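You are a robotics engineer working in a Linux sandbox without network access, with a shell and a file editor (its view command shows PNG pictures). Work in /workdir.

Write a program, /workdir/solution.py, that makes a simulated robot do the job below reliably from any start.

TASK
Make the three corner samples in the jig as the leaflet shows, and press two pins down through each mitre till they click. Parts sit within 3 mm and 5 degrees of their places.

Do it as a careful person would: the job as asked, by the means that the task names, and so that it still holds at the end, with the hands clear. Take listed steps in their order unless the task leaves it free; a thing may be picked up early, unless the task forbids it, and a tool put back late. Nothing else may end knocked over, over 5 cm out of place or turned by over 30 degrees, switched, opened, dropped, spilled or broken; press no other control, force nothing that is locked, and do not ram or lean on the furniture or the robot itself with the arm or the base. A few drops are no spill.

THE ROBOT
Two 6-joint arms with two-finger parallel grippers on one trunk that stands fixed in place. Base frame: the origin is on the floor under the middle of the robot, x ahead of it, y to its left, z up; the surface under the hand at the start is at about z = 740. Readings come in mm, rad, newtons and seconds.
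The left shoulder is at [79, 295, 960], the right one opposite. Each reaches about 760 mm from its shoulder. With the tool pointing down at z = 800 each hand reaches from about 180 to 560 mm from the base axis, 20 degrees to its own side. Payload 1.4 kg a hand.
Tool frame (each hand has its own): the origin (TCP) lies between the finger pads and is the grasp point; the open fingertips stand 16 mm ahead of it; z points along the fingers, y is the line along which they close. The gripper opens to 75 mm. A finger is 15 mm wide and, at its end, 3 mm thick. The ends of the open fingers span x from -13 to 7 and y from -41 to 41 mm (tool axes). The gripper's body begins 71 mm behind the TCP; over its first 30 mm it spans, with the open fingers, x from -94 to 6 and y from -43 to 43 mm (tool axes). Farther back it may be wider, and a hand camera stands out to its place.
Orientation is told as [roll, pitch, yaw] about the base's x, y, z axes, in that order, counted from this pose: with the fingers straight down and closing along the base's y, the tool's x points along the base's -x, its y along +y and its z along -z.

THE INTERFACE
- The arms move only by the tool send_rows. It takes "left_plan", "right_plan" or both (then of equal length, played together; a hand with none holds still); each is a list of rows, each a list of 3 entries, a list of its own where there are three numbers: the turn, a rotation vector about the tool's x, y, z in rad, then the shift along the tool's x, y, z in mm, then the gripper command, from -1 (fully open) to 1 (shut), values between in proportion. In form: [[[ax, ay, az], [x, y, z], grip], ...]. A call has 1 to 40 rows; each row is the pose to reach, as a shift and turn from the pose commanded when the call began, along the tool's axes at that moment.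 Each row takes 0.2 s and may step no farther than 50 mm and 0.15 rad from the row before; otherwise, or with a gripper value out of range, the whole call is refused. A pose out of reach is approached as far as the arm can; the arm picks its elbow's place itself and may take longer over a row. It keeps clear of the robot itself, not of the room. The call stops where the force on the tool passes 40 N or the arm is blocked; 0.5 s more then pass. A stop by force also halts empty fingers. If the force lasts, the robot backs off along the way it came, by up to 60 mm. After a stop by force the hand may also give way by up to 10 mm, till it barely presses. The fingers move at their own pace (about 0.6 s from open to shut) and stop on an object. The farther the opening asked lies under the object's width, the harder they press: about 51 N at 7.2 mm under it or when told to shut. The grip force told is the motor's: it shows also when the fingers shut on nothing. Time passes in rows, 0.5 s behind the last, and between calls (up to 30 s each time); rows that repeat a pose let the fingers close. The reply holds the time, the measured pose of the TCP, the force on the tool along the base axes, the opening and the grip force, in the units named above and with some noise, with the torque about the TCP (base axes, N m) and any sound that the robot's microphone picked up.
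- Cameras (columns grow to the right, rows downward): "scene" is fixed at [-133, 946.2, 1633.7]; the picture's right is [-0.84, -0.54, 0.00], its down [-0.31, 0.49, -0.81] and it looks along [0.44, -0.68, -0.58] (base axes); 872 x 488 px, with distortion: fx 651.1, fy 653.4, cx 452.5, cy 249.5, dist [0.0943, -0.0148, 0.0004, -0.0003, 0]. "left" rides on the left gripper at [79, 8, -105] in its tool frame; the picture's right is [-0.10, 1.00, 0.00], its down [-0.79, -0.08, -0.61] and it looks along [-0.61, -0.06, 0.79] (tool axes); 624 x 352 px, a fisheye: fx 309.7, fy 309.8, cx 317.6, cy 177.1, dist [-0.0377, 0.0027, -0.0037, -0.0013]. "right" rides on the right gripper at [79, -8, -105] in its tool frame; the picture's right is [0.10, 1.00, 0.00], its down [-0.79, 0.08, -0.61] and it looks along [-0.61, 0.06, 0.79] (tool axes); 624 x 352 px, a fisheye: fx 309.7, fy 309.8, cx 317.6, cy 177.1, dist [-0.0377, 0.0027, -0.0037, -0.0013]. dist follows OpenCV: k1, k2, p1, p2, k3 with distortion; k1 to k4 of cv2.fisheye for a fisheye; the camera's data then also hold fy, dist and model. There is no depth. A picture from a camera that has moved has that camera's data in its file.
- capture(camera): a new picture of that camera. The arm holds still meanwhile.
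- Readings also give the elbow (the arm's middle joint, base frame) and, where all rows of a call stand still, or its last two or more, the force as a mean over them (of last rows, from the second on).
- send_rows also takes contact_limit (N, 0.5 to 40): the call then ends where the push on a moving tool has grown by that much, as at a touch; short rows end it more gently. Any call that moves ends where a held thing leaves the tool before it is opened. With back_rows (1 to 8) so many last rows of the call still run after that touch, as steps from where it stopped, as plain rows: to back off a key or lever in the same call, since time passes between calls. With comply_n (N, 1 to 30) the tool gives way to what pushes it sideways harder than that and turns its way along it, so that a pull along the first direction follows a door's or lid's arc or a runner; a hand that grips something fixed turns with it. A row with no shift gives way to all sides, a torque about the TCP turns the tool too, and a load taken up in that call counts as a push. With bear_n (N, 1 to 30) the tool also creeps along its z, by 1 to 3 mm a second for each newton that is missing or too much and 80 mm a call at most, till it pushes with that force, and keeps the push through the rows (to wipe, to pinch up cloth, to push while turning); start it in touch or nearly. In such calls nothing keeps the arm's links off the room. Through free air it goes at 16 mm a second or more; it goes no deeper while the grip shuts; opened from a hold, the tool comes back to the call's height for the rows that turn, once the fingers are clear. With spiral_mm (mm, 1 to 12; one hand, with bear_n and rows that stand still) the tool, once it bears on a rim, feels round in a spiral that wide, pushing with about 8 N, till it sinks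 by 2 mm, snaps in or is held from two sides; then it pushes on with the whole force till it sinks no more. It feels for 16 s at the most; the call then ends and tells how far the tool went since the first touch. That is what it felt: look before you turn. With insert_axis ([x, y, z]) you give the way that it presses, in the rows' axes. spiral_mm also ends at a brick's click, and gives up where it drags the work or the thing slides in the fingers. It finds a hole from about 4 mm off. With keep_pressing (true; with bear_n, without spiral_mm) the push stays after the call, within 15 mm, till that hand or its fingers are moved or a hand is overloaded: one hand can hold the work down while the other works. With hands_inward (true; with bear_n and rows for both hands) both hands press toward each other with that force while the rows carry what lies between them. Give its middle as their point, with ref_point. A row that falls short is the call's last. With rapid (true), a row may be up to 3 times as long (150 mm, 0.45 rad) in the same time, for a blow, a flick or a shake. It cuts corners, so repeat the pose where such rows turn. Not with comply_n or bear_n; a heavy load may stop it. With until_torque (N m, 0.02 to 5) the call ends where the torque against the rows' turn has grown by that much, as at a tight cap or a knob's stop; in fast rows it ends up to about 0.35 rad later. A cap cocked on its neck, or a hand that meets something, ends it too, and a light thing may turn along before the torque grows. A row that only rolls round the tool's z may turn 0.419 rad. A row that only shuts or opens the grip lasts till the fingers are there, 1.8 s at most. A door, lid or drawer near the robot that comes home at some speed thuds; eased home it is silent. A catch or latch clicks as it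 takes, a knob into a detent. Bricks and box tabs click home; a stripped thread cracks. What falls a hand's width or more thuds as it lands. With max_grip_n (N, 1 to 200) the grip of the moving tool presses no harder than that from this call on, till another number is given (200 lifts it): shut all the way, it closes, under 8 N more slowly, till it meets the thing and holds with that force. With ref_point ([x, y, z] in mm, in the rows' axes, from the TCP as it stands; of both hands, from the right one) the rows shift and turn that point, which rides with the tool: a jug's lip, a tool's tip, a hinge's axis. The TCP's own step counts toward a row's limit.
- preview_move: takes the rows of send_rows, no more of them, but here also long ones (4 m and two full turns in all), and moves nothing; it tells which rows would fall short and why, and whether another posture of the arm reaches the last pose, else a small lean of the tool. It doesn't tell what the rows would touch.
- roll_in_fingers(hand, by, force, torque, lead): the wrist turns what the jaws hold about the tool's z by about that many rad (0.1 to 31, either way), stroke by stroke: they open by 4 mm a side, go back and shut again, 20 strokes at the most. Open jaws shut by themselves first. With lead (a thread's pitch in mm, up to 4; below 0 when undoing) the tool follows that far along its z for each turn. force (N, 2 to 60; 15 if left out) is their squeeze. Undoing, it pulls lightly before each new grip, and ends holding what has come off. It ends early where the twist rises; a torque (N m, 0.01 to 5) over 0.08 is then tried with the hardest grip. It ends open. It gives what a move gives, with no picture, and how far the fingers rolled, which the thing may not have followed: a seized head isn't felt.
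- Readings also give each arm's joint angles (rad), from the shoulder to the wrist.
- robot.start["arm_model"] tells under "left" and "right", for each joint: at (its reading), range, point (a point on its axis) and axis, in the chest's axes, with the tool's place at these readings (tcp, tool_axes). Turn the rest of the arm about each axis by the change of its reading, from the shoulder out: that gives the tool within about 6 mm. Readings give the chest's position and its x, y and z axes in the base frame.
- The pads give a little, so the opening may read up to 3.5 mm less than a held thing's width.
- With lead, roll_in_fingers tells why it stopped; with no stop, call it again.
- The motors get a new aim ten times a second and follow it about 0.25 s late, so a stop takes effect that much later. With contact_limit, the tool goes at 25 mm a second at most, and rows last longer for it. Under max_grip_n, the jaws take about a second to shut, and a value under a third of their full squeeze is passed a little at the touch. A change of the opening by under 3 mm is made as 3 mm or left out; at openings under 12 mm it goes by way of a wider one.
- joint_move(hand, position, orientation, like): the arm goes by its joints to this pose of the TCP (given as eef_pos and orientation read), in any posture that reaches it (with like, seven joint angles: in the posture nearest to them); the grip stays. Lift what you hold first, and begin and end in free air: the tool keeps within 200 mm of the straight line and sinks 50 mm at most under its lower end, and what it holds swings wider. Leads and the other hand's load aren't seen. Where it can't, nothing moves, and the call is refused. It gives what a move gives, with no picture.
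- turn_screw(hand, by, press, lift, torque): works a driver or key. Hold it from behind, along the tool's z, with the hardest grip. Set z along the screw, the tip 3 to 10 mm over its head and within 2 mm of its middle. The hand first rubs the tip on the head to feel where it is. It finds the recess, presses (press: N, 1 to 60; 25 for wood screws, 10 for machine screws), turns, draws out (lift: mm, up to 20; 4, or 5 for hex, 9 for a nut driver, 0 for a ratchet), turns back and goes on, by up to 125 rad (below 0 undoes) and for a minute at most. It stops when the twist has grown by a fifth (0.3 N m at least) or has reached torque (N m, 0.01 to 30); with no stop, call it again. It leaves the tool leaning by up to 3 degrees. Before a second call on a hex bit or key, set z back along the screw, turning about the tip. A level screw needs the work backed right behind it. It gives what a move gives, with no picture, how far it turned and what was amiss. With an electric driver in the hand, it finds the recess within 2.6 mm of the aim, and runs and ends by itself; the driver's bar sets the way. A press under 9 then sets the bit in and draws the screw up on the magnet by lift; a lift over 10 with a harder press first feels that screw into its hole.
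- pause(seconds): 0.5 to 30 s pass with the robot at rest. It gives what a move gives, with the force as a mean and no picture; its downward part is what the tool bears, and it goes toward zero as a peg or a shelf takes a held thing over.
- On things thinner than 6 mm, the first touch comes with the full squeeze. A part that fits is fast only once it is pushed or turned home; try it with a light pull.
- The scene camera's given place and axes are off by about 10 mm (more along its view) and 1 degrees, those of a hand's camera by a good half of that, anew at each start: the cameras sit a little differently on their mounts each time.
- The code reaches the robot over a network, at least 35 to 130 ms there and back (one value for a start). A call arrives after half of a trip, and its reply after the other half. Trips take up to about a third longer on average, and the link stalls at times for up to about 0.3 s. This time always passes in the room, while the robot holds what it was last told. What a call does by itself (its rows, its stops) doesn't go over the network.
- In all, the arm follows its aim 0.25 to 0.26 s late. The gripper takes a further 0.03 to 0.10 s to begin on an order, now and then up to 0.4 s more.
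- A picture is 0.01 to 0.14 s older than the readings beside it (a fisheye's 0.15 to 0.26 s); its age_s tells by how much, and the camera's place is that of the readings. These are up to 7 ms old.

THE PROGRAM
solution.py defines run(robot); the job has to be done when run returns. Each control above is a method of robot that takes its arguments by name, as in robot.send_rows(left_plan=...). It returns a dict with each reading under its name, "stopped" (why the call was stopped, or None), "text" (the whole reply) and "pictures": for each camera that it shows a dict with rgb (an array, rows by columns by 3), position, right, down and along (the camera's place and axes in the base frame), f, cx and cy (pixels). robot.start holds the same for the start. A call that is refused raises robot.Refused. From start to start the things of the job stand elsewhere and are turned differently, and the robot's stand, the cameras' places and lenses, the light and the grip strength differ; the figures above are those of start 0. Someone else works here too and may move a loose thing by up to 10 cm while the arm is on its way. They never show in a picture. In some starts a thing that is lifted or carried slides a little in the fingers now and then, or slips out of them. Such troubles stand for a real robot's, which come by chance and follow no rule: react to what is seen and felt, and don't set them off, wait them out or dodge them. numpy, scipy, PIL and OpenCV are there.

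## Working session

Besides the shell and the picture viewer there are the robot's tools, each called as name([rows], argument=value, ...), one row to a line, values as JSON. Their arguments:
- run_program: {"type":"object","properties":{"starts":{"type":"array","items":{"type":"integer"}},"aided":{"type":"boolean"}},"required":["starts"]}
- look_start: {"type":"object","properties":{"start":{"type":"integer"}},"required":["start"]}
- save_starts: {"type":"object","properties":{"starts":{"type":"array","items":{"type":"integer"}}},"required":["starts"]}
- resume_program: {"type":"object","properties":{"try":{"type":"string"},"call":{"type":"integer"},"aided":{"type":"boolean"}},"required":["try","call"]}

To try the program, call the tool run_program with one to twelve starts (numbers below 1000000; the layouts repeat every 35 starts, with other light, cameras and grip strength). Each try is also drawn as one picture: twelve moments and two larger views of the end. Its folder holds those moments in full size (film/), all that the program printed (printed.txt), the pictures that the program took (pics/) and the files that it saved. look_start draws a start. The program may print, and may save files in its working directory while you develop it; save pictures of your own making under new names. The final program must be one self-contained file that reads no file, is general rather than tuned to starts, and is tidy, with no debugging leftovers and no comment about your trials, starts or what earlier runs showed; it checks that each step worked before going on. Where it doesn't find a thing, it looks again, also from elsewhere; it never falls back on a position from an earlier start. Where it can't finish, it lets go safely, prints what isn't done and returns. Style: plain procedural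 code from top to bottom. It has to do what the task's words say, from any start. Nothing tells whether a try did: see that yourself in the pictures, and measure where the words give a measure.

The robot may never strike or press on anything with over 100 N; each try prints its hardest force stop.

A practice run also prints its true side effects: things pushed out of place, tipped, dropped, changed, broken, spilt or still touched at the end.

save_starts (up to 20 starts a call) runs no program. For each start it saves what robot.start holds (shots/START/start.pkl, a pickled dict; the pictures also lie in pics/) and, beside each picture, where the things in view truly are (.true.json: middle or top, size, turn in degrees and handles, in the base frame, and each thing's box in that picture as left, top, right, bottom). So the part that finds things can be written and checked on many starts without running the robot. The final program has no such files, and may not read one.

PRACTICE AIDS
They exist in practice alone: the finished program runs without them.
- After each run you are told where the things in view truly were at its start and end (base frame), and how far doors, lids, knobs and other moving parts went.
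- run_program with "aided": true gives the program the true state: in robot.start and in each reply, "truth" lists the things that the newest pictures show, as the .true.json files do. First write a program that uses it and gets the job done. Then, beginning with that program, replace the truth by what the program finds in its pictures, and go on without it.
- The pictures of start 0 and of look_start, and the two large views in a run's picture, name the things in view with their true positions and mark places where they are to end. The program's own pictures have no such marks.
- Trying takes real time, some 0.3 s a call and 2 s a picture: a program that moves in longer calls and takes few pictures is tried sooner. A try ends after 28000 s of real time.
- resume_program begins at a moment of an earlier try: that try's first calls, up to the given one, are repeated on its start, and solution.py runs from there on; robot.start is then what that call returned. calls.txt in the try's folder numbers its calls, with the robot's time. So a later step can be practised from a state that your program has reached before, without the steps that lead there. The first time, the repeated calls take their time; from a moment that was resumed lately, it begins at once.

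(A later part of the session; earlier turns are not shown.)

run_program(starts=[246,247,255,257,259,264,265,266,267,270,273,276], aided=true)

```text
start 246: the program ran to its end; ended at 829 s after 374 calls; force stops 0; side effects: none; picture: runs/040_start246/film.png
truly, at the start (base frame, mm): upright sample leg middle [329.0, 112.0, 799.0], turned -96.0 degrees; lying sample leg middle [360.0, -345.0, 764.0], turned 41.0 degrees; upright sample leg middle [682.0, 76.0, 784.0], turned 89.0 degrees; lying sample leg middle [322.0, 25.0, 764.0], turned 73.0 degrees; upright sample leg middle [385.0, -86.0, 799.0], turned -22.0 degrees; lying sample leg middle [386.0, -244.0, 764.0], turned -41.0 degrees; corner sample job board middle [480.0, -82.0, 757.0], turned -90.0 degrees; pinning jig middle [540.0, -82.0, 798.0], turned -90.0 degrees; keepsake button middle [333.0, 438.0, 750.0], turned -90.0 degrees; peg holder middle [333.0, 498.0, 744.0], turned -90.0 degrees
truly, at the end (base frame, mm): upright sample leg middle [540.0, 78.0, 811.0], turned -90.0 degrees; lying sample leg middle [540.0, 43.0, 846.0], turned -90.0 degrees; upright sample leg middle [676.0, 11.0, 749.0], turned 4.0 degrees; lying sample leg middle [322.0, 25.0, 764.0], turned 73.0 degrees; upright sample leg middle [540.0, -172.0, 811.0], turned -90.0 degrees; lying sample leg middle [540.0, -207.0, 846.0], turned -90.0 degrees; corner pin middle [420.0, 18.0, 761.0], turned -90.0 degrees; corner pin middle [420.0, -22.0, 761.0], turned -90.0 degrees; keepsake button middle [333.0, 438.0, 750.0], turned -90.0 degrees; peg holder middle [333.0, 498.0, 744.0], turned -90.0 degrees; keepsake plate middle [333.0, 538.0, 750.0], turned -90.0 degrees
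seated [1, 0, 1, 1, 0, 1] t 829 pics 88 cpu 188 real 1205

start 247: the program ran to its end; ended at 328 s after 201 calls; force stops 0; side effects: none; picture: runs/040_start247/film.png
truly, at the start (base frame, mm): upright sample leg middle [632.0, 43.0, 749.0], turned -23.0 degrees; lying sample leg middle [625.0, -449.0, 749.0], turned 86.0 degrees; upright sample leg middle [411.0, -30.0, 799.0], turned -166.0 degrees; lying sample leg middle [277.0, -134.0, 764.0], turned 141.0 degrees; upright sample leg middle [475.0, 231.0, 799.0], turned 146.0 degrees; lying sample leg middle [566.0, -174.0, 764.0], turned 99.0 degrees; corner sample job board middle [430.0, -82.0, 757.0], turned -90.0 degrees; pinning jig middle [490.0, -82.0, 798.0], turned -90.0 degrees; keepsake button middle [283.0, 438.0, 750.0], turned -90.0 degrees
truly, at the end (base frame, mm): upright sample leg middle [632.0, 43.0, 749.0], turned -23.0 degrees; lying sample leg middle [625.0, -449.0, 749.0], turned 86.0 degrees; upright sample leg middle [490.0, -47.0, 811.0], turned -90.0 degrees; lying sample leg middle [490.0, -82.0, 846.0], turned -90.0 degrees; upright sample leg middle [490.0, -172.0, 811.0], turned -90.0 degrees; lying sample leg middle [490.0, -207.0, 846.0], turned -90.0 degrees; corner pin middle [370.0, 18.0, 761.0], turned -90.0 degrees; corner pin middle [370.0, -22.0, 761.0], turned -90.0 degrees; corner pin middle [370.0, -182.0, 761.0], turned -90.0 degrees; keepsake button middle [283.0, 438.0, 750.0], turned -90.0 degrees; peg holder middle [283.0, 498.0, 744.0], turned -90.0 degrees; keepsake plate middle [283.0, 538.0, 750.0], turned -90.0 degrees
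seated [1, 1, 0, 1, 1, 0] t 328 pics 47 cpu 64 real 604

start 255: the program ran to its end; ended at 1073 s after 557 calls; force stops 0; side effects: none; picture: runs/040_start255/film.png
truly, at the start (base frame, mm): upright sample leg middle [374.0, 430.0, 799.0], turned -37.0 degrees; lying sample leg middle [518.0, -283.0, 764.0], turned -86.0 degrees; upright sample leg middle [605.0, 369.0, 799.0], turned -108.0 degrees; lying sample leg middle [322.0, -36.0, 764.0], turned 100.0 degrees; upright sample leg middle [627.0, 324.0, 799.0], turned 21.0 degrees; lying sample leg middle [632.0, 36.0, 764.0], turned 67.0 degrees; corner sample job board middle [480.0, 68.0, 757.0], turned -90.0 degrees; pinning jig middle [540.0, 68.0, 798.0], turned -90.0 degrees; keepsake button middle [333.0, 588.0, 750.0], turned -90.0 degrees
truly, at the end (base frame, mm): upright sample leg middle [539.0, 228.0, 811.0], turned -90.0 degrees; lying sample leg middle [540.0, 193.0, 846.0], turned -90.0 degrees; upright sample leg middle [540.0, 103.0, 811.0], turned -90.0 degrees; lying sample leg middle [296.0, -43.0, 754.0], turned 122.0 degrees; upright sample leg middle [540.0, -22.0, 811.0], turned -90.0 degrees; lying sample leg middle [540.0, -57.0, 846.0], turned -90.0 degrees; corner pin middle [420.0, 168.0, 761.0], turned -90.0 degrees; corner pin middle [420.0, 128.0, 761.0], turned -90.0 degrees; corner pin middle [420.0, 88.0, 761.0], turned -90.0 degrees; corner pin middle [420.0, 48.0, 761.0], turned -90.0 degrees; corner pin middle [420.0, 8.0, 761.0], turned -90.0 degrees; corner pin middle [420.0, -32.0, 761.0], turned -90.0 degrees; keepsake button middle [333.0, 588.0, 750.0], turned -90.0 degrees; peg holder middle [333.0, 648.0, 744.0],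 turned -90.0 degrees; keepsake plate middle [333.0, 688.0, 750.0], turned -90.0 degrees
seated [1, 1, 1, 1, 0, 1] t 1073 pics 113 cpu 187 real 1628

start 257: the program ran to its end; ended at 1586 s after 763 calls; force stops 0; side effects: none; picture: runs/040_start257/film.png
truly, at the start (base frame, mm): upright sample leg middle [538.0, 242.0, 799.0], turned -17.0 degrees; lying sample leg middle [709.0, -327.0, 764.0], turned -77.0 degrees; upright sample leg middle [568.0, 84.0, 799.0], turned 64.0 degrees; lying sample leg middle [444.0, -26.0, 764.0], turned 179.0 degrees; upright sample leg middle [428.0, 106.0, 799.0], turned -90.0 degrees; lying sample leg middle [552.0, -224.0, 764.0], turned -84.0 degrees; corner sample job board middle [580.0, -32.0, 757.0], turned -90.0 degrees; pinning jig middle [640.0, -32.0, 798.0], turned -90.0 degrees; keepsake button middle [433.0, 488.0, 750.0], turned -90.0 degrees
truly, at the end (base frame, mm): upright sample leg middle [611.0, 127.0, 811.0], turned -90.0 degrees; lying sample leg middle [611.0, 92.0, 846.0], turned -90.0 degrees; upright sample leg middle [602.0, 2.0, 848.0], turned -90.0 degrees; lying sample leg middle [414.0, -25.0, 764.0], turned 178.0 degrees; upright sample leg middle [609.0, -123.0, 811.0], turned -90.0 degrees; lying sample leg middle [609.0, -158.0, 846.0], turned -90.0 degrees; corner pin middle [490.0, 68.0, 761.0], turned -91.0 degrees; corner pin middle [489.0, 28.0, 761.0], turned -91.0 degrees; corner pin middle [489.0, -12.0, 761.0], turned -90.0 degrees; corner pin middle [489.0, -52.0, 761.0], turned -91.0 degrees; corner pin middle [488.0, -92.0, 761.0], turned -90.0 degrees; corner pin middle [488.0, -132.0, 761.0], turned -90.0 degrees; keepsake button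 middle [433.0, 488.0, 750.0], turned -90.0 degrees; peg holder middle [433.0, 548.0, 744.0], turned -90.0 degrees; keepsake plate middle [433.0, 588.0, 750.0], turned -90.0 degrees
seated [1, 0, 1, 1, 0, 1] t 1586 pics 172 cpu 267 real 2046

start 259: the program ran to its end; ended at 1174 s after 559 calls; force stops 0; side effects: none; picture: runs/040_start259/film.png
truly, at the start (base frame, mm): upright sample leg middle [527.0, 347.0, 799.0], turned 3.0 degrees; lying sample leg middle [466.0, 84.0, 764.0], turned 57.0 degrees; upright sample leg middle [730.0, 470.0, 799.0], turned -141.0 degrees; lying sample leg middle [534.0, -309.0, 764.0], turned 88.0 degrees; upright sample leg middle [581.0, 398.0, 799.0], turned 38.0 degrees; lying sample leg middle [509.0, -130.0, 764.0], turned -89.0 degrees; corner sample job board middle [580.0, 68.0, 757.0], turned -90.0 degrees; pinning jig middle [640.0, 68.0, 798.0], turned -90.0 degrees; keepsake button middle [433.0, 588.0, 750.0], turned -90.0 degrees
truly, at the end (base frame, mm): upright sample leg middle [606.0, 228.0, 811.0], turned -90.0 degrees; lying sample leg middle [606.0, 192.0, 846.0], turned -89.0 degrees; upright sample leg middle [607.0, 103.0, 811.0], turned -90.0 degrees; lying sample leg middle [495.0, -310.0, 762.0], turned 88.0 degrees; upright sample leg middle [608.0, -22.0, 811.0], turned -90.0 degrees; lying sample leg middle [609.0, -57.0, 846.0], turned -90.0 degrees; corner pin middle [487.0, 167.0, 761.0], turned -90.0 degrees; corner pin middle [487.0, 127.0, 761.0], turned -90.0 degrees; keepsake button middle [433.0, 588.0, 750.0], turned -90.0 degrees; peg holder middle [433.0, 648.0, 744.0], turned -90.0 degrees; keepsake plate middle [433.0, 688.0, 750.0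], turned -90.0 degrees
seated [1, 1, 1, 1, 0, 1] t 1174 pics 124 cpu 191 real 1624

start 264: the program ran to its end; ended at 532 s after 309 calls; force stops 0; side effects: none; picture: runs/040_start264/film.png
truly, at the start (base frame, mm): upright sample leg middle [385.0, 162.0, 799.0], turned 54.0 degrees; lying sample leg middle [226.0, -216.0, 764.0], turned -93.0 degrees; upright sample leg middle [315.0, 285.0, 799.0], turned -150.0 degrees; lying sample leg middle [272.0, -331.0, 764.0], turned 15.0 degrees; upright sample leg middle [265.0, 70.0, 799.0], turned 80.0 degrees; lying sample leg middle [251.0, -472.0, 758.0], turned 134.0 degrees; pinning jig middle [440.0, -82.0, 798.0], turned -90.0 degrees; corner sample job board middle [380.0, -82.0, 757.0], turned -90.0 degrees; keepsake button middle [233.0, 438.0, 750.0], turned -90.0 degrees
truly, at the end (base frame, mm): upright sample leg middle [440.0, 78.0, 811.0], turned -90.0 degrees; lying sample leg middle [439.0, 43.0, 846.0], turned -90.0 degrees; upright sample leg middle [440.0, -47.0, 811.0], turned -90.0 degrees; lying sample leg middle [440.0, -82.0, 846.0], turned -90.0 degrees; upright sample leg middle [440.0, -172.0, 811.0], turned -90.0 degrees; lying sample leg middle [440.0, -207.0, 846.0], turned -90.0 degrees; corner pin middle [320.0, 18.0, 761.0], turned -90.0 degrees; corner pin middle [320.0, -22.0, 761.0], turned -90.0 degrees; keepsake button middle [233.0, 438.0, 750.0], turned -90.0 degrees; peg holder middle [233.0, 498.0, 744.0], turned -90.0 degrees; keepsake plate middle [233.0, 538.0, 750.0], turned -90.0 degrees
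seated [1, 1, 1, 1, 1, 1] t 532 pics 71 cpu 51 real 863

start 265: the program ran to its end; ended at 699 s after 433 calls; force stops 0; side effects: none; picture: runs/040_start265/film.png
truly, at the start (base frame, mm): upright sample leg middle [672.0, 287.0, 799.0], turned 30.0 degrees; lying sample leg middle [488.0, -438.0, 764.0], turned -14.0 degrees; upright sample leg middle [580.0, 260.0, 799.0], turned -153.0 degrees; lying sample leg middle [398.0, -195.0, 764.0], turned 88.0 degrees; upright sample leg middle [525.0, 199.0, 799.0], turned 160.0 degrees; lying sample leg middle [664.0, -382.0, 764.0], turned 119.0 degrees; corner sample job board middle [530.0, -32.0, 757.0], turned -90.0 degrees; pinning jig middle [590.0, -32.0, 798.0], turned -90.0 degrees; keepsake button middle [383.0, 488.0, 750.0], turned -90.0 degrees
truly, at the end (base frame, mm): upright sample leg middle [589.0, 128.0, 811.0], turned -90.0 degrees; lying sample leg middle [590.0, 93.0, 846.0], turned -90.0 degrees; upright sample leg middle [590.0, 3.0, 811.0], turned -88.0 degrees; lying sample leg middle [590.0, -32.0, 846.0], turned -90.0 degrees; upright sample leg middle [590.0, -122.0, 811.0], turned -90.0 degrees; lying sample leg middle [591.0, -157.0, 846.0], turned -90.0 degrees; peg holder middle [383.0, 548.0, 744.0], turned -90.0 degrees
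seated [1, 1, 1, 1, 1, 1] t 699 pics 94 cpu 74 real 1183

start 266: the program ran to its end; ended at 821 s after 489 calls; force stops 0; side effects: none; picture: runs/040_start266/film.png
truly, at the start (base frame, mm): upright sample leg middle [571.0, 355.0, 758.0], turned -6.0 degrees; lying sample leg middle [684.0, -460.0, 749.0], turned 115.0 degrees; upright sample leg middle [404.0, 70.0, 799.0], turned 8.0 degrees; lying sample leg middle [413.0, -300.0, 764.0], turned -40.0 degrees; upright sample leg middle [468.0, 165.0, 799.0], turned 17.0 degrees; lying sample leg middle [343.0, -514.0, 764.0], turned 154.0 degrees; corner sample job board middle [480.0, -132.0, 757.0], turned -90.0 degrees; pinning jig middle [540.0, -132.0, 798.0], turned -90.0 degrees; keepsake button middle [333.0, 388.0, 750.0], turned -90.0 degrees
truly, at the end (base frame, mm): upright sample leg middle [539.0, 27.0, 811.0], turned -90.0 degrees; lying sample leg middle [539.0, -8.0, 846.0], turned -90.0 degrees; upright sample leg middle [539.0, -97.0, 811.0], turned -90.0 degrees; lying sample leg middle [540.0, -132.0, 846.0], turned -90.0 degrees; upright sample leg middle [540.0, -222.0, 811.0], turned -90.0 degrees; lying sample leg middle [540.0, -258.0, 846.0], turned -90.0 degrees; keepsake plate middle [333.0, 488.0, 750.0], turned -90.0 degrees; peg holder middle [333.0, 448.0, 744.0], turned -90.0 degrees
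seated [1, 1, 1, 1, 1, 1] t 821 pics 106 cpu 111 real 1318

start 267: the program ran to its end; ended at 541 s after 342 calls; force stops 0; side effects: none; picture: runs/040_start267/film.png
truly, at the start (base frame, mm): upright sample leg middle [436.0, 274.0, 799.0], turned -112.0 degrees; lying sample leg middle [423.0, -277.0, 764.0], turned 138.0 degrees; upright sample leg middle [449.0, 90.0, 799.0], turned -4.0 degrees; lying sample leg middle [340.0, -256.0, 758.0], turned -85.0 degrees; upright sample leg middle [541.0, 208.0, 799.0], turned 75.0 degrees; lying sample leg middle [367.0, -132.0, 764.0], turned -62.0 degrees; corner sample job board middle [480.0, -82.0, 757.0], turned -90.0 degrees; pinning jig middle [540.0, -82.0, 798.0], turned -90.0 degrees; keepsake button middle [333.0, 438.0, 750.0], turned -90.0 degrees; peg holder middle [333.0, 498.0, 744.0], turned -90.0 degrees
truly, at the end (base frame, mm): upright sample leg middle [540.0, 78.0, 811.0], turned -90.0 degrees; lying sample leg middle [540.0, 43.0, 846.0], turned -90.0 degrees; upright sample leg middle [540.0, -47.0, 811.0], turned -90.0 degrees; lying sample leg middle [540.0, -82.0, 846.0], turned -91.0 degrees; upright sample leg middle [540.0, -172.0, 811.0], turned -90.0 degrees; lying sample leg middle [540.0, -207.0, 846.0], turned -90.0 degrees; corner pin middle [420.0, -102.0, 761.0], turned -90.0 degrees; corner pin middle [420.0, -142.0, 761.0], turned -90.0 degrees; corner pin middle [420.0, -182.0, 761.0], turned -90.0 degrees; keepsake button middle [333.0, 438.0, 750.0], turned -90.0 degrees; peg holder middle [333.0, 498.0, 744.0], turned -90.0 degrees; keepsake plate middle [333.0, 538.0, 750.0], turned -90.0 degrees
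seated [1, 1, 1, 1, 1, 1] t 541 pics 71 cpu 43 real 898

start 270: the program ran to its end; ended at 498 s after 318 calls; force stops 0; side effects: none; picture: runs/040_start270/film.png
truly, at the start (base frame, mm): upright sample leg middle [600.0, 357.0, 749.0], turned -38.0 degrees; lying sample leg middle [518.0, -364.0, 764.0], turned 73.0 degrees; upright sample leg middle [524.0, 172.0, 799.0], turned -12.0 degrees; lying sample leg middle [240.0, -367.0, 764.0], turned -17.0 degrees; upright sample leg middle [239.0, 19.0, 799.0], turned 178.0 degrees; lying sample leg middle [285.0, -261.0, 764.0], turned 177.0 degrees; pinning jig middle [440.0, 18.0, 798.0], turned -90.0 degrees; corner sample job board middle [380.0, 18.0, 757.0], turned -90.0 degrees; leaflet middle [696.0, -68.0, 873.0], turned -100.0 degrees
truly, at the end (base frame, mm): upright sample leg middle [441.0, 178.0, 811.0], turned -90.0 degrees; lying sample leg middle [441.0, 143.0, 846.0], turned -90.0 degrees; upright sample leg middle [441.0, 53.0, 811.0], turned -90.0 degrees; lying sample leg middle [441.0, 18.0, 846.0], turned -90.0 degrees; upright sample leg middle [440.0, -72.0, 811.0], turned -90.0 degrees; lying sample leg middle [441.0, -107.0, 846.0], turned -90.0 degrees; corner pin middle [320.0, 118.0, 761.0], turned -90.0 degrees; corner pin middle [320.0, 78.0, 761.0], turned -90.0 degrees; corner pin middle [320.0, 38.0, 761.0], turned -90.0 degrees; corner pin middle [320.0, -2.0, 761.0], turned -90.0 degrees; corner pin middle [320.0, -42.0, 761.0], turned -90.0 degrees; corner pin middle [320.0, -82.0, 761.0], turned -90.0 degrees
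seated [1, 1, 1, 1, 1, 1] t 498 pics 68 cpu 44 real 856

start 273: the program ran to its end; ended at 447 s after 278 calls; force stops 0; side effects: none; picture: runs/040_start273/film.png
truly, at the start (base frame, mm): upright sample leg middle [475.0, 246.0, 799.0], turned -59.0 degrees; lying sample leg middle [319.0, -151.0, 764.0], turned 36.0 degrees; upright sample leg middle [256.0, 178.0, 799.0], turned 93.0 degrees; lying sample leg middle [226.0, -232.0, 764.0], turned -26.0 degrees; upright sample leg middle [539.0, 387.0, 799.0], turned 62.0 degrees; lying sample leg middle [252.0, -37.0, 764.0], turned 108.0 degrees; pinning jig middle [440.0, 18.0, 798.0], turned -90.0 degrees; corner sample job board middle [380.0, 18.0, 757.0], turned -90.0 degrees; leaflet middle [697.0, 119.0, 873.0], turned -79.0 degrees; keepsake button middle [233.0, 538.0, 750.0], turned -90.0 degrees
truly, at the end (base frame, mm): upright sample leg middle [440.0, 178.0, 811.0], turned -90.0 degrees; lying sample leg middle [440.0, 143.0, 846.0], turned -90.0 degrees; upright sample leg middle [440.0, 53.0, 811.0], turned -90.0 degrees; lying sample leg middle [440.0, 18.0, 846.0], turned -90.0 degrees; upright sample leg middle [440.0, -72.0, 811.0], turned -90.0 degrees; lying sample leg middle [440.0, -107.0, 846.0], turned -90.0 degrees; corner pin middle [320.0, 118.0, 761.0], turned -90.0 degrees; corner pin middle [320.0, 78.0, 761.0], turned -90.0 degrees; corner pin middle [320.0, 38.0, 761.0], turned -90.0 degrees; keepsake button middle [233.0, 538.0, 750.0], turned -90.0 degrees; peg holder middle [233.0, 598.0, 744.0], turned -90.0 degrees; keepsake plate middle [233.0, 638.0, 750.0], turned -90.0 degrees
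seated [1, 1, 1, 1, 1, 1] t 447 pics 63 cpu 51 real 754

start 276: the program ran to its end; ended at 842 s after 511 calls; force stops 0; side effects: none; picture: runs/040_start276/film.png
truly, at the start (base frame, mm): upright sample leg middle [379.0, 46.0, 799.0], turned -88.0 degrees; lying sample leg middle [643.0, -482.0, 764.0], turned -17.0 degrees; upright sample leg middle [752.0, 210.0, 749.0], turned 42.0 degrees; lying sample leg middle [403.0, -334.0, 764.0], turned 36.0 degrees; upright sample leg middle [409.0, 420.0, 754.0], turned -19.0 degrees; lying sample leg middle [577.0, -421.0, 758.0], turned -90.0 degrees; corner sample job board middle [530.0, -82.0, 757.0], turned -90.0 degrees; pinning jig middle [590.0, -82.0, 798.0], turned -90.0 degrees
truly, at the end (base frame, mm): upright sample leg middle [589.0, 78.0, 811.0], turned -90.0 degrees; lying sample leg middle [590.0, 43.0, 846.0], turned -90.0 degrees; upright sample leg middle [590.0, -47.0, 811.0], turned -90.0 degrees; lying sample leg middle [590.0, -82.0, 846.0], turned -90.0 degrees; upright sample leg middle [590.0, -172.0, 811.0], turned -90.0 degrees; lying sample leg middle [590.0, -207.0, 846.0], turned -90.0 degrees
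seated [1, 1, 1, 1, 1, 1] t 842 pics 105 cpu 89 real 1354
```

```bash
cd /workdir; cat > lg <<'E'
#!/bin/bash
# lg run [grep -v pattern]: compact leg log
sed 's/np.float64//g' /workdir/runs/$1/log.txt | grep -v -E "^ +(grasp|above|free|lean|tip|slid)" | sed -E 's/ +/ /g; s/\[ /[/g' | cut -c1-${2:-170}
E
chmod +x lg; ./lg 040_start246 | awk '/upright grey/{p=1} p' | head -50; echo; ./lg 040_start247 | grep -A3 -E 'odd|None' | head -20
```

```text
upright grey t 537 left n3 c17.4 w30 skew4.3 from [175. 162. 26.] [0.65 -0.36 -0.67] to [-17. 261. 24.] [0.01 0.02 -1. ] rest
 leg 57 0.34 99 [-0.3 -0.6 0.4 -9.6 3.1 -24. ]
 leg 58 0.32 100 [-0.1 0.4 0.2 -2.4 -3.9 -0.6]
 gap 0.0 [-2.3 -0.9 0.5 -8.3 13.8 -10.8]
 found 1 62 missing []
 odd 9 [('l', (29.8), (-3.9), (0.49), 7), ('l', (29.8), (-6.3), (0.53), 16), ('l', (29.8), (-4.0), (0.49), 2), ('l', (29.8), (-4.7), (0.51), 8), ('l', (29.8), (-4.1), (0.
upright grey t 632 None
upright black t 632 left n1 c4.2 w18 skew0.0 from [-150. 200. 60.] [-0.04 -0.34 -0.94] to [60. 166. 92.] [0. -0.34 -0.94] seat0.0
 leg 63 0.50 57 [-0.3 -0.4 0.1 -2.2 -1.5 17.5]
 leg 64 0.49 77 [0. -0.3 0.2 -0.3 -1.2 1.9]
 gap 17.1 [0. 0.1 -0.2 -0.7 3.6 -1.3]
 foot [0.23 0.32 36.69] [0. -0.4 0.1] | true [0 0 35] y0 t0 
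 open | true [0 0 0] y0 t0 
 sits 69 [0.52 0.24 0.21 0.17 0.16 0.15 0.15] [1 0 0 0 0 0 0] [0.2 -0.1 0.1 -2.8 2.6 -2.8] | true [0 0 0] y0 t0 
 odd 9 [('l', (29.8), (-3.9), (0.49), 7), ('l', (29.8), (-6.3), (0.53), 16), ('l', (29.8), (-4.0), (0.49), 2), ('l', (29.8), (-5.5), (0.53), 13), ('l', (29.8), (-4.1), (0
upright grey t 692 None
lying red t 692 right n1 c4.8 w18 skew0.0 from [-93. -163. 36.] [0. 0. -1.] to [57. -126. 121.] [0.1 -0. -1. ] seat1.2
 leg 70 0.74 94 [-0.5 -0.1 -0.1 5.6 6.7 -1. ]
 leg 71 0.67 94 [0. 0. -0.1 -1.3 0.9 0.3]
 gap 17.1 [-0.1 -0.5 -0.2 0.3 1.3 -1.3]
 down tilt 6 lift 3.8 [0.27 1.35 -0.49] [0.2 0.1 0.5] | true [-1 1 3] y0 t6 
 open | true [0 0 0] y0 t0 
 sits 76 [0.44 0.11 0.14 0.07 0.06 0.2 ] [1 0 0 0 0 0] [0.4 -0.2 -0.4 -2.6 11.5 -2.6] | true [0 0 0] y0 t0 
lying black t 747 right n2 c8.3 w18 skew0.0 from [-120. -263. 28.] [0. -0. -1.] to [-120. -0. 28.] [0. 0. -1.] rest
 leg 77 0.61 94 [-0.1 -0.2 -0.1 -4.3 5. -1.2]
 leg 78 0.59 94 [-0. -0.1 0. -1. 0.5 -0.9]
 gap 17.1 [0.4 -0.2 0. 1.4 2.3 2.2]
 open | true [-182 -125 -82] y41 t1 
 rests 81 0.66 93 [-0.3 -0.1 -0.2 6.3 -2.3 2.5]
lying black t 772 left n1 c5.3 w18 skew0.0 from [-146. 28. 34.] [0.42 -0.48 -0.77] to [60. 162. 115.] [0. -0.64 -0.77] seat0.0
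 leg 82 0.56 99 [-0.4 1.4 -0.3 -7.4 4.6 -5.8]
 leg 83 0.54 97 [0.7 -0.9 -0.4 -4.8 -5.3 0.1]
 gap 17.1 [-0.8 -0.5 0.6 1.6 1.6 -0.6]
 down tilt 0 lift 0.0 [0.38 0.85 2.49] [2.4 0.4 0.6] | true [0 0 2] y0 t0 
 down tilt 0 lift 0.0 [-0.22 0.84 0.03] [2.7 -1. 4.1] | true [0 0 0] y0 t0 
 open | true [0 0 0] y0 t0 
 sits 88 [0.55 0.11 0.15 0.15 0.25 0.09] [1 0 0 0 0 0] [0.4 0. -0.3 -0.1 -17.4 -1.9] | true [0 0 0] y0 t0 

 odd 550 [('r', (29.8), (-1.3), (0.16), 9), ('r', (29.8), (-1.0), (0.14), 17), ('r', (29.8), (-1.6), (0.16), 18), ('r', (29.8), (-1.3), (0.16), 6), ('r', (29.8), (-1.8), 
upright black t 215 None
 odd 550 [('r', (29.8), (-1.3), (0.16), 9), ('r', (29.8), (-1.0), (0.14), 17), ('r', (29.8), (-1.6), (0.16), 18), ('r', (29.8), (-1.3), (0.16), 6), ('r', (29.8), (-1.8), 
upright black t 215 None
lying red t 215 right n1 c6.4 w18 skew0.0 from [137. -93. 36.] [0. 0. -1.] to [60. -124. 120.] [0. -0. -1.] seat0.4
 leg 34 0.64 104 [-0.2 0.3 -0.5 4.8 3.7 -3.9]
 leg 35 0.54 104 [-0. -0.2 -0.4 -5.2 3.6 -0.6]
```

```bash
cd /workdir; ./lg 040_start255 | awk '/lying grey/{p=1} p' | head -48; echo; ./lg 040_start257 | head -70
```

```text
lying grey t 885 left n1 c5.9 w18 skew0.0 from [-154. -124. 36.] [-0. -0. -1.] to [56. 21. 123.] [0.14 -0. -0.99] seat1.7
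 leg 97 0.05 123 [0.9 0.7 -0. 0.2 0.1 -8.3]
 found 1 101 missing []
 odd 1498 [('r', (29.8), (-7.8), (0.05), 30), ('r', (29.8), (-7.8), (0.02), 20), ('r', (29.8), (-7.8), (0.02), 21), ('l', (29.8), (-7.8), (0.51), 29), ('r', (29.8), (-7.8
lying grey t 934 None
lying black t 934 right n2 c8.4 w18 skew0.0 from [38. -341. 28.] [0. -0. -1.] to [-124. -69. 28.] [0. -0. -1.] rest
 leg 102 0.75 87 [-0.1 0.3 0. 6.7 0.8 0.2]
 leg 103 0.75 87 [-0. 0. 0.1 1.1 0.7 0.1]
 gap 17.1 [-0.6 -0.3 -0.5 -22.1 4.5 2.4]
 open | true [-180 -184 -82] y154 t0 
 rests 106 0.66 94 [0. 0.3 -0.6 -6.1 11.4 1.7]
lying black t 988 left n1 c4.8 w18 skew0.0 from [-120. -60. 36.] [-0. -0. -1.] to [57. 126. 121.] [0.1 -0. -1. ] seat1.2
 leg 107 0.55 147 [-0.2 0.6 -0.3 12.3 17.5 -1.6]
 leg 108 0.63 100 [-0. 0. 0.1 3.4 11.5 -2.1]
 gap 17.3 [-0.2 0.4 -0.9 -0.3 -2.8 -0.8]
 down tilt 6 lift 3.8 [0.36 0.87 2.31] [-0.9 2.8 4.4] | true [-1 2 6] y0 t6 
 down tilt 6 lift 3.8 [-0.35 0.87 0.3 ] [-2.8 0.4 0.5] | true [-1 0 4] y0 t6 
 open | true [0 0 0] y0 t0 
 sits 113 [0.53 0.2 0.18 0.14 0.24 0.19] [1 0 0 0 0 0] [0.4 0.1 -0.1 2.7 -32.4 6.4] | true [0 0 0] y0 t0 
 odd 1497 [('r', (29.8), (-7.8), (0.03), 27), ('r', (29.8), (-7.8), (0.02), 20), ('r', (29.8), (-7.8), (0.02), 21), ('r', (29.8), (-7.8), (0.3), 23), ('r', (29.8), (-7.8)
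lying grey t 1052 None

 found 1 14 missing []
draw 2.2033596974791667 right [-59.7 -42.77 19.16] [0. 0.3 -0.96]
 pull 4.0 2.7664618405237533 [-2.7 -0.2 -0. 3.1 3.7 -1.9] [7.8 1.1 0.1]
 pull 4.0 3.013330270817164 [-3.1 -0. -0.1 7. -4.3 -1.7] [8.5 1.4 0.9]
 pull 5.5 3.872864165025277 [-3.9 0.2 -0.8 6.2 -2.5 -1.1] [3.6 -1. -0.3]
 pull 7.0 4.454781366162649 [-4.5 0.1 -0.8 8.2 -4.4 -2.1] [6.3 -0.5 -0.5]
 pull 8.5 4.924113381661954 [-5. 0.4 -0.6 9.6 -5.8 -1.2] [12.8 0.5 -0.4]
 pull 10.0 6.105905923648336 [-6.1 0.4 -0.8 9.9 -2.8 -1.3] [12.3 0.7 1.1]
 pull 11.5 13.780563734419815 [-13.6 0.8 -1. 5.1 19.7 -4.9] [10. 0.8 1.1]
 pull 11.5 25.17709231396806 [-24.9 1. -1.1 1.3 32.7 -12.3] [7.2 -0.7 1.9]
 pull 11.5 36.353569456553785 [-36. 0.4 -0.8 0.2 34.8 -4.6] [9.9 0.8 2.1]
 moved [1.5 -1.2 0. 0. 0. -6.1] [555.25 -33.57 749. ]
 moved [-0. -0. 0. 0. 0. 0.] [556.81 -34.73 749. ]
upright red t 124 right n1 c5.4 w30 skew0.0 from [-157. 138. 69.] [0.64 -0.01 -0.77] to [56. -90. 111.] [0.64 0. -0.77] seat0.6
 leg 18 0.62 131 [2. 0.5 -0.7 -0.9 -12.7 2.8]
 leg 19 0.65 119 [0.1 -0. -0.1 -0.3 3. 3.8]
 gap 29.0 [-0.8 0.3 -0.2 -0.2 -7. -7.7]
 foot [1.09 -0.06 37.52] [0.5 0.4 -0.4] | true [-33 -1 38] y-1 t2 JIG [-31 -1 0] 0
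 open | true [-31 -1 0] y0 t0 JIG [-31 -1 0] 0
 sits 24 [0.42 0.21 0.18 0.18 0.16 0.15 0.14] [1 0 0 0 0 0 0] [0. -0.6 -0.3 -0.5 2.8 4.8] | true [-31 -1 0] y0 t0 JIG [-31 -1 0] 0
upright grey t 163 left n2 c9.5 w30 skew0.0 from [-17. 118. 56.] [0.31 -0.15 -0.94] to [-117. 125. 56.] [-0.17 -0.3 -0.94] rest
 leg 25 0.45 128 [-0.2 0.1 0.1 -0.1 -1.3 -6.8]
 leg 26 0.44 133 [-0. 0. -0.2 -2.7 -3.6 -0.7]
 gap 29.0 [-0.1 0.9 1.7 9.5 4.7 9. ]
 open | true [-210 85 -12] y59 t0 JIG [-31 -1 0] 0
 rests 29 0.58 114 [0.1 0.3 -0.2 -0.2 5.4 -5.7]
upright grey t 201 right n1 c5.7 w30 skew0.0 from [-123. 114. 67.] [0.39 0.66 -0.64] to [54. 35. 110.] [0.77 0. -0.64] seat0.6
 leg 30 0.54 100 [-0.5 -0.1 -0.3 3.6 -1.3 15.6]
 leg 31 0.60 71 [-0.8 -1.1 -0.2 -0.1 0.8 78.4]
 gap 29.7 [0.1 1.1 0.5 2. -2.6 -3.9]
 foot [-0.37 -0.17 43.17] [-4.7 -1.1 5.3] | true [-36 -1 42] y-5 t9 JIG [-31 -1 0] 0
 foot [-1.98 -1.13 41.32] [-1.9 -0.4 2.9] | true [-38 -1 41] y-5 t9 JIG [-30 -1 0] 0
 foot [-1.48 -0.72 41.35] [-0.9 -0.8 3.7] | true [-38 -1 41] y-4 t9 JIG [-30 -1 0] 0
 foot [-1.4 -0.91 41.12] [-3.2 -1.2 3.3] | true [-37 -1 41] y-4 t9 JIG [-30 -1 0] 0
 foot [-1.27 -0.79 41.09] [-0.3 -1.6 3.9] | true [-37 -1 41] y-4 t9 JIG [-30 -1 0] 0
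 open | true [-38 -1 37] y0 t10 JIG [-30 -1 0] 0
 sits 36 [0.09 0.1 0.09 0.09 0.08 0.08 0.1 ] [1 0 0 0 0 0 0] [-0. 0.3 0.1 -4.3 -1.9 -1. ] | true [-38 -1 37] y0 t10 JIG [-30 -1 0] 0
 sits 37 [0.07 0.08 0.07 0.06 0.06 0.06 0.08] [1 0 0 0 0 0 0] [-0. 0.2 0.1 -4.3 -0.8 -1.5] | true [-38 -1 37] y0 t10 JIG [-30 -1 0] 0
 sits 38 [0.07 0.07 0.06 0.06 0.05 0.06 0.07] [1 0 0 0 0 0 0] [-0.3 0.2 -0.2 -5.2 -20.2 0.4] | true [-38 -1 37] y0 t10 JIG [-30 -1 0] 0
 found 1 42 missing [('upright', 'grey')]
 found 1 44 missing [('upright', 'grey')]
 found 0.7 46 missing [('upright', 'grey')]
 found 0.5 50 missing [('upright', 'grey')]
 found 0.2 54 missing [('upright', 'grey')]
 found 0 58 missing [('upright', 'grey')]
 found 0 62 missing [('upright', 'grey')]
upright grey t 582 None
upright black t 582 left n1 c5.3 w30 skew0.0 from [-43. 267. 70.] [0.14 0.48 -0.87] to [53. 160. 112.] [0.5 0. -0.87] seat0.6
 leg 67 0.47 133 [0.3 -0.1 -0.4 6.7 -3.4 -9.8]
 leg 68 0.55 118 [0.5 0.9 -0.3 2.6 -1.4 -6.2]
 gap 29.0 [0.7 0.1 -0.1 2.9 0.2 -14.9]
 foot [0.29 -0.49 36.09] [2.3 -0.3 0.5] | true [-30 -1 36] y0 t0 JIG [-30 -1 0] 0
 open | true [-29 -1 0] y0 t0 JIG [-30 -1 0] 0
 sits 73 [0.58 0.29 0.27 0.25 0.24 0.22 0.21] [1 0 0 0 0 0 0] [0.1 -0.5 -0.1 -4.8 -6.1 -0. ] | true [-29 -1 0] y0 t0 JIG [-30 -1 0] 0
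 found 1 77 missing [('upright', 'grey')]
 found 1 79 missing [('upright', 'grey')]
 found 0.7 81 missing [('upright', 'grey')]
 found 0.5 85 missing [('upright', 'grey')]
 found 0.2 89 missing [('upright', 'grey')]
 found 0 93 missing [('upright', 'grey')]
 found 0 97 missing [('upright', 'grey')]
upright grey t 957 None
lying red t 957 right n1 c7.4 w18 skew0.0 from [-30. -168. 34.] [-0.05 0.5 -0.87] to [56. -101. 121.] [0.12 0.5 -0.86] seat1.7
 leg 102 0.07 94 [-2.7 0. -0. 0.2 -0.4 -7. ]
 found 1 106 missing [('upright', 'grey')]
 found 1 108 missing [('upright', 'grey')]
 found 0.7 110 missing [('upright', 'grey')]
 found 0.5 114 missing [('upright', 'grey')]
 found 0.2 118 missing [('upright', 'grey')]
 found 0 122 missing [('upright', 'grey')]
```

```bash
cd /workdir; ./lg 040_start246 | head -12; echo; ./lg 040_start255 | awk '/lying grey/{exit} 1' | grep -E '^(upr|lying| found| STOP| LOST| leg .* 0\.[012])' ; echo; ./lg 040_start259 | grep -E '^(upr|lying|draw| found| STOP| LOST| moved| odd| leg .* 0\.[012])'; python ov.py 2 1.0 040_start246:57,58,59 040_start255:97 040_start257:36,102
```

```text
 found 1 14 missing [('upright', 'grey')]
 found 1 15 missing [('upright', 'grey')]
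 found 0.7 17 missing [('upright', 'grey')]
 found 0.5 21 missing [('upright', 'grey')]
 found 0.2 25 missing [('upright', 'grey')]
 found 0 29 missing [('upright', 'grey')]
 found 0 33 missing [('upright', 'grey')]
upright red t 357 right n1 c4.9 w18 skew0.0 from [-102. -1. 81.] [-0.16 0.07 -0.98] to [60. -82. 112.] [0. 0.17 -0.98] seat0.0
 leg 38 0.40 68 [-0.1 -0. -0. -3.6 1.1 -2.7]
 leg 39 0.38 113 [-0.1 0.2 -0. 1.9 -0.5 9.1]
 gap 17.3 [-1.1 -0.3 -1.8 -2.2 3.1 3. ]
 foot [0.94 -0.5 39.31] [3.5 1.2 -0.1] | true [0 0 39] y0 t0 

 found 1 14 missing [('lying', 'grey')]
 found 1 16 missing []
upright red t 108 left n1 c5.3 w18 skew0.0 from [138. 253. 77.] [0.71 0.3 -0.64] to [60. -80. 120.] [0. -0.77 -0.64] seat0.6
upright grey t 174 left n1 c5.1 w30 skew0.0 from [119. 303. 70.] [0.47 -0.17 -0.87] to [53. 35. 112.] [0.5 0. -0.87] seat0.6
 leg 25 0.36 112 [-0.4 0.1 0. -3.3 2.2 0.2]
upright black t 221 left n1 c3.8 w18 skew0.0 from [-111. 365. 60.] [0.27 -0.21 -0.94] to [60. 166. 92.] [0. -0.34 -0.94] seat0.0
 leg 31 0.41 58 [-0.4 0.1 0.1 -2.3 -0.3 12.5]
 leg 32 0.34 58 [0.4 0.2 0.1 3.5 -5.5 -2. ]
lying red t 263 left n2 c12.9 w18 skew4.7 from [164. 8. 34.] [0.4 -0.2 -0.89] to [-95. 27. 35.] [-0.05 0.06 -1. ] rest
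 found 1 46 missing [('lying', 'red')]
 found 1 47 missing [('lying', 'red')]
 found 0.7 49 missing [('lying', 'red')]
 found 0.5 53 missing [('lying', 'red')]
 found 0.2 57 missing [('lying', 'red')]
 found 0 61 missing [('lying', 'red')]
 found 0 65 missing []
lying red t 585 right n3 c15.2 w30 skew0.0 from [-100. 49. 20.] [-0.37 0.52 -0.77] to [-115. -129. 52.] [-0.38 0.66 -0.64] rest
 leg 66 0.24 118 [0.4 0.1 -0.6 5.1 -11.5 7.9]
 leg 67 0.22 104 [-0.4 0.8 -0.6 9.7 -5.8 -9.9]
 found 1 79 missing []
lying red t 762 left n3 c16.7 w30 skew0.0 from [-136. -23. 22.] [0.02 -0.17 -0.98] to [-135. 87. 22.] [0.07 0.16 -0.98] rest
 leg 80 0.53 127 [0. 0.2 -0. 4.2 -0.7 -1.2]
 leg 81 0.55 128 [-0.1 0.1 0. 0.3 2.4 -1.4]
lying red t 798 left n2 c11.9 w30 skew0.0 from [-114. 135. 20.] [-0.2 -0.46 -0.87] to [-40. 234. 66.] [0.75 0.43 -0.5 ] rest
lying red t 825 left n1 c6.5 w18 skew0.0 from [-36. 257. 87.] [0.39 -0.66 -0.64] to [57. -88. 119.] [0.07 -0.64 -0.76] seat1.2
 leg 91 0.32 95 [-0.2 -0. 0.1 5.4 -7. 26.6]

 found 1 14 missing [('upright', 'red')]
 found 1 16 missing []
draw 1.1733522451914686 left [-59.7 2.77 19.16] [0. -0.3 -0.96]
 moved [0.8 0.6 0. 0. 0. 5.6] [535.22 61.3 749. ]
 moved [0.2 -0.1 0. 0. 0. 0.3] [535.99 61.89 749. ]
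upright red t 148 left n2 c8.7 w18 skew0.0 from [-2. 328. 61.] [0.14 0.11 -0.98] to [-123. 122. 61.] [0.15 -0.09 -0.98] rest
upright red t 177 right n1 c5.6 w30 skew0.0 from [-123. 117. 69.] [0.29 0.58 -0.77] to [56. -90. 111.] [0.64 0. -0.77] seat0.6
upright grey t 243 left n2 c9.7 w18 skew0.0 from [145. 397. 57.] [0.59 0.48 -0.64] to [-125. -57. 57.] [0.66 -0.38 -0.64] rest
 leg 32 0.53 78 [0.9 0.1 0.1 5.2 -2.4 6.8]
upright grey t 280 left n1 c5.4 w30 skew0.0 from [-118. -53. 70.] [-0.25 -0.43 -0.87] to [53. 35. 112.] [0.5 0. -0.87] seat0.6
 leg 37 0.24 121 [1.4 -0.3 0. 4.9 3.3 -2.1]
 leg 38 0.24 115 [1. 0.2 0.2 3.3 0.3 -2.9]
upright black t 328 left n1 c5.2 w30 skew0.0 from [-52. 272. 70.] [-0. 0.5 -0.87] to [53. 160. 112.] [0.5 0. -0.87] seat0.6
lying red t 371 right n1 c7.6 w18 skew0.0 from [-71. -204. 34.] [-0.01 0.5 -0.87] to [56. -131. 121.] [0.12 0.5 -0.86] seat1.7
 leg 51 0.04 138 [3. 3. -0. -0.3 0.3 8.6]
 found 1 55 missing []
lying red t 424 left n2 c22.7 w30 skew0.0 from [-49. -181. 20.] [0.02 -0.64 -0.77] to [-120. 131. 67.] [-0. -0.77 -0.64] rest
 leg 56 0.27 158 [0.2 0.2 -0.3 4. -0.2 -6.7]
 leg 57 0.19 146 [-0. 0.3 -0.2 4.9 -0.8 -5.1]
lying red t 473 left n1 c17.0 w18 skew0.0 from [-140. 119. 76.] [0.87 0.01 -0.5 ] to [54. -99. 122.] [0.21 -0.5 -0.84] seat9.5
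 leg 61 0.65 75 [1.9 0.9 -0.2 0.2 -3. -4.7]
lying grey t 528 right n2 c10.4 w18 skew0.0 from [-46. -377. 28.] [0. -0. -1.] to [-120. -120. 28.] [-0. 0. -1.] rest
 leg 68 0.10 90 [-3.3 0.2 -0. -4.2 0.7 -59.2]
 found 1 72 missing [('lying', 'grey')]
 found 1 74 missing [('lying', 'grey')]
 found 0.7 76 missing [('lying', 'grey')]
 found 0.5 80 missing [('lying', 'grey')]
 found 0.2 83 missing [('lying', 'grey')]
 found 0 87 missing [('lying', 'grey')]
 found 0 90 missing [('lying', 'grey')]
lying grey t 844 None
lying black t 844 left n1 c6.7 w18 skew0.0 from [-110. 21. 35.] [0.19 0.29 -0.94] to [56. 119. 122.] [0.13 -0.34 -0.93] seat1.7
 leg 94 0.59 94 [0. 1.1 0. 1.6 0.1 1.5]
 found 1 104 missing [('lying', 'grey')]
 found 1 106 missing [('lying', 'grey')]
 found 0.7 107 missing [('lying', 'grey')]
 found 0.5 110 missing [('lying', 'grey')]
 found 0.2 113 missing [('lying', 'grey')]
 found 0 117 missing [('lying', 'grey')]
 found 0 121 missing [('lying', 'grey')]
lying grey t 1167 None
```

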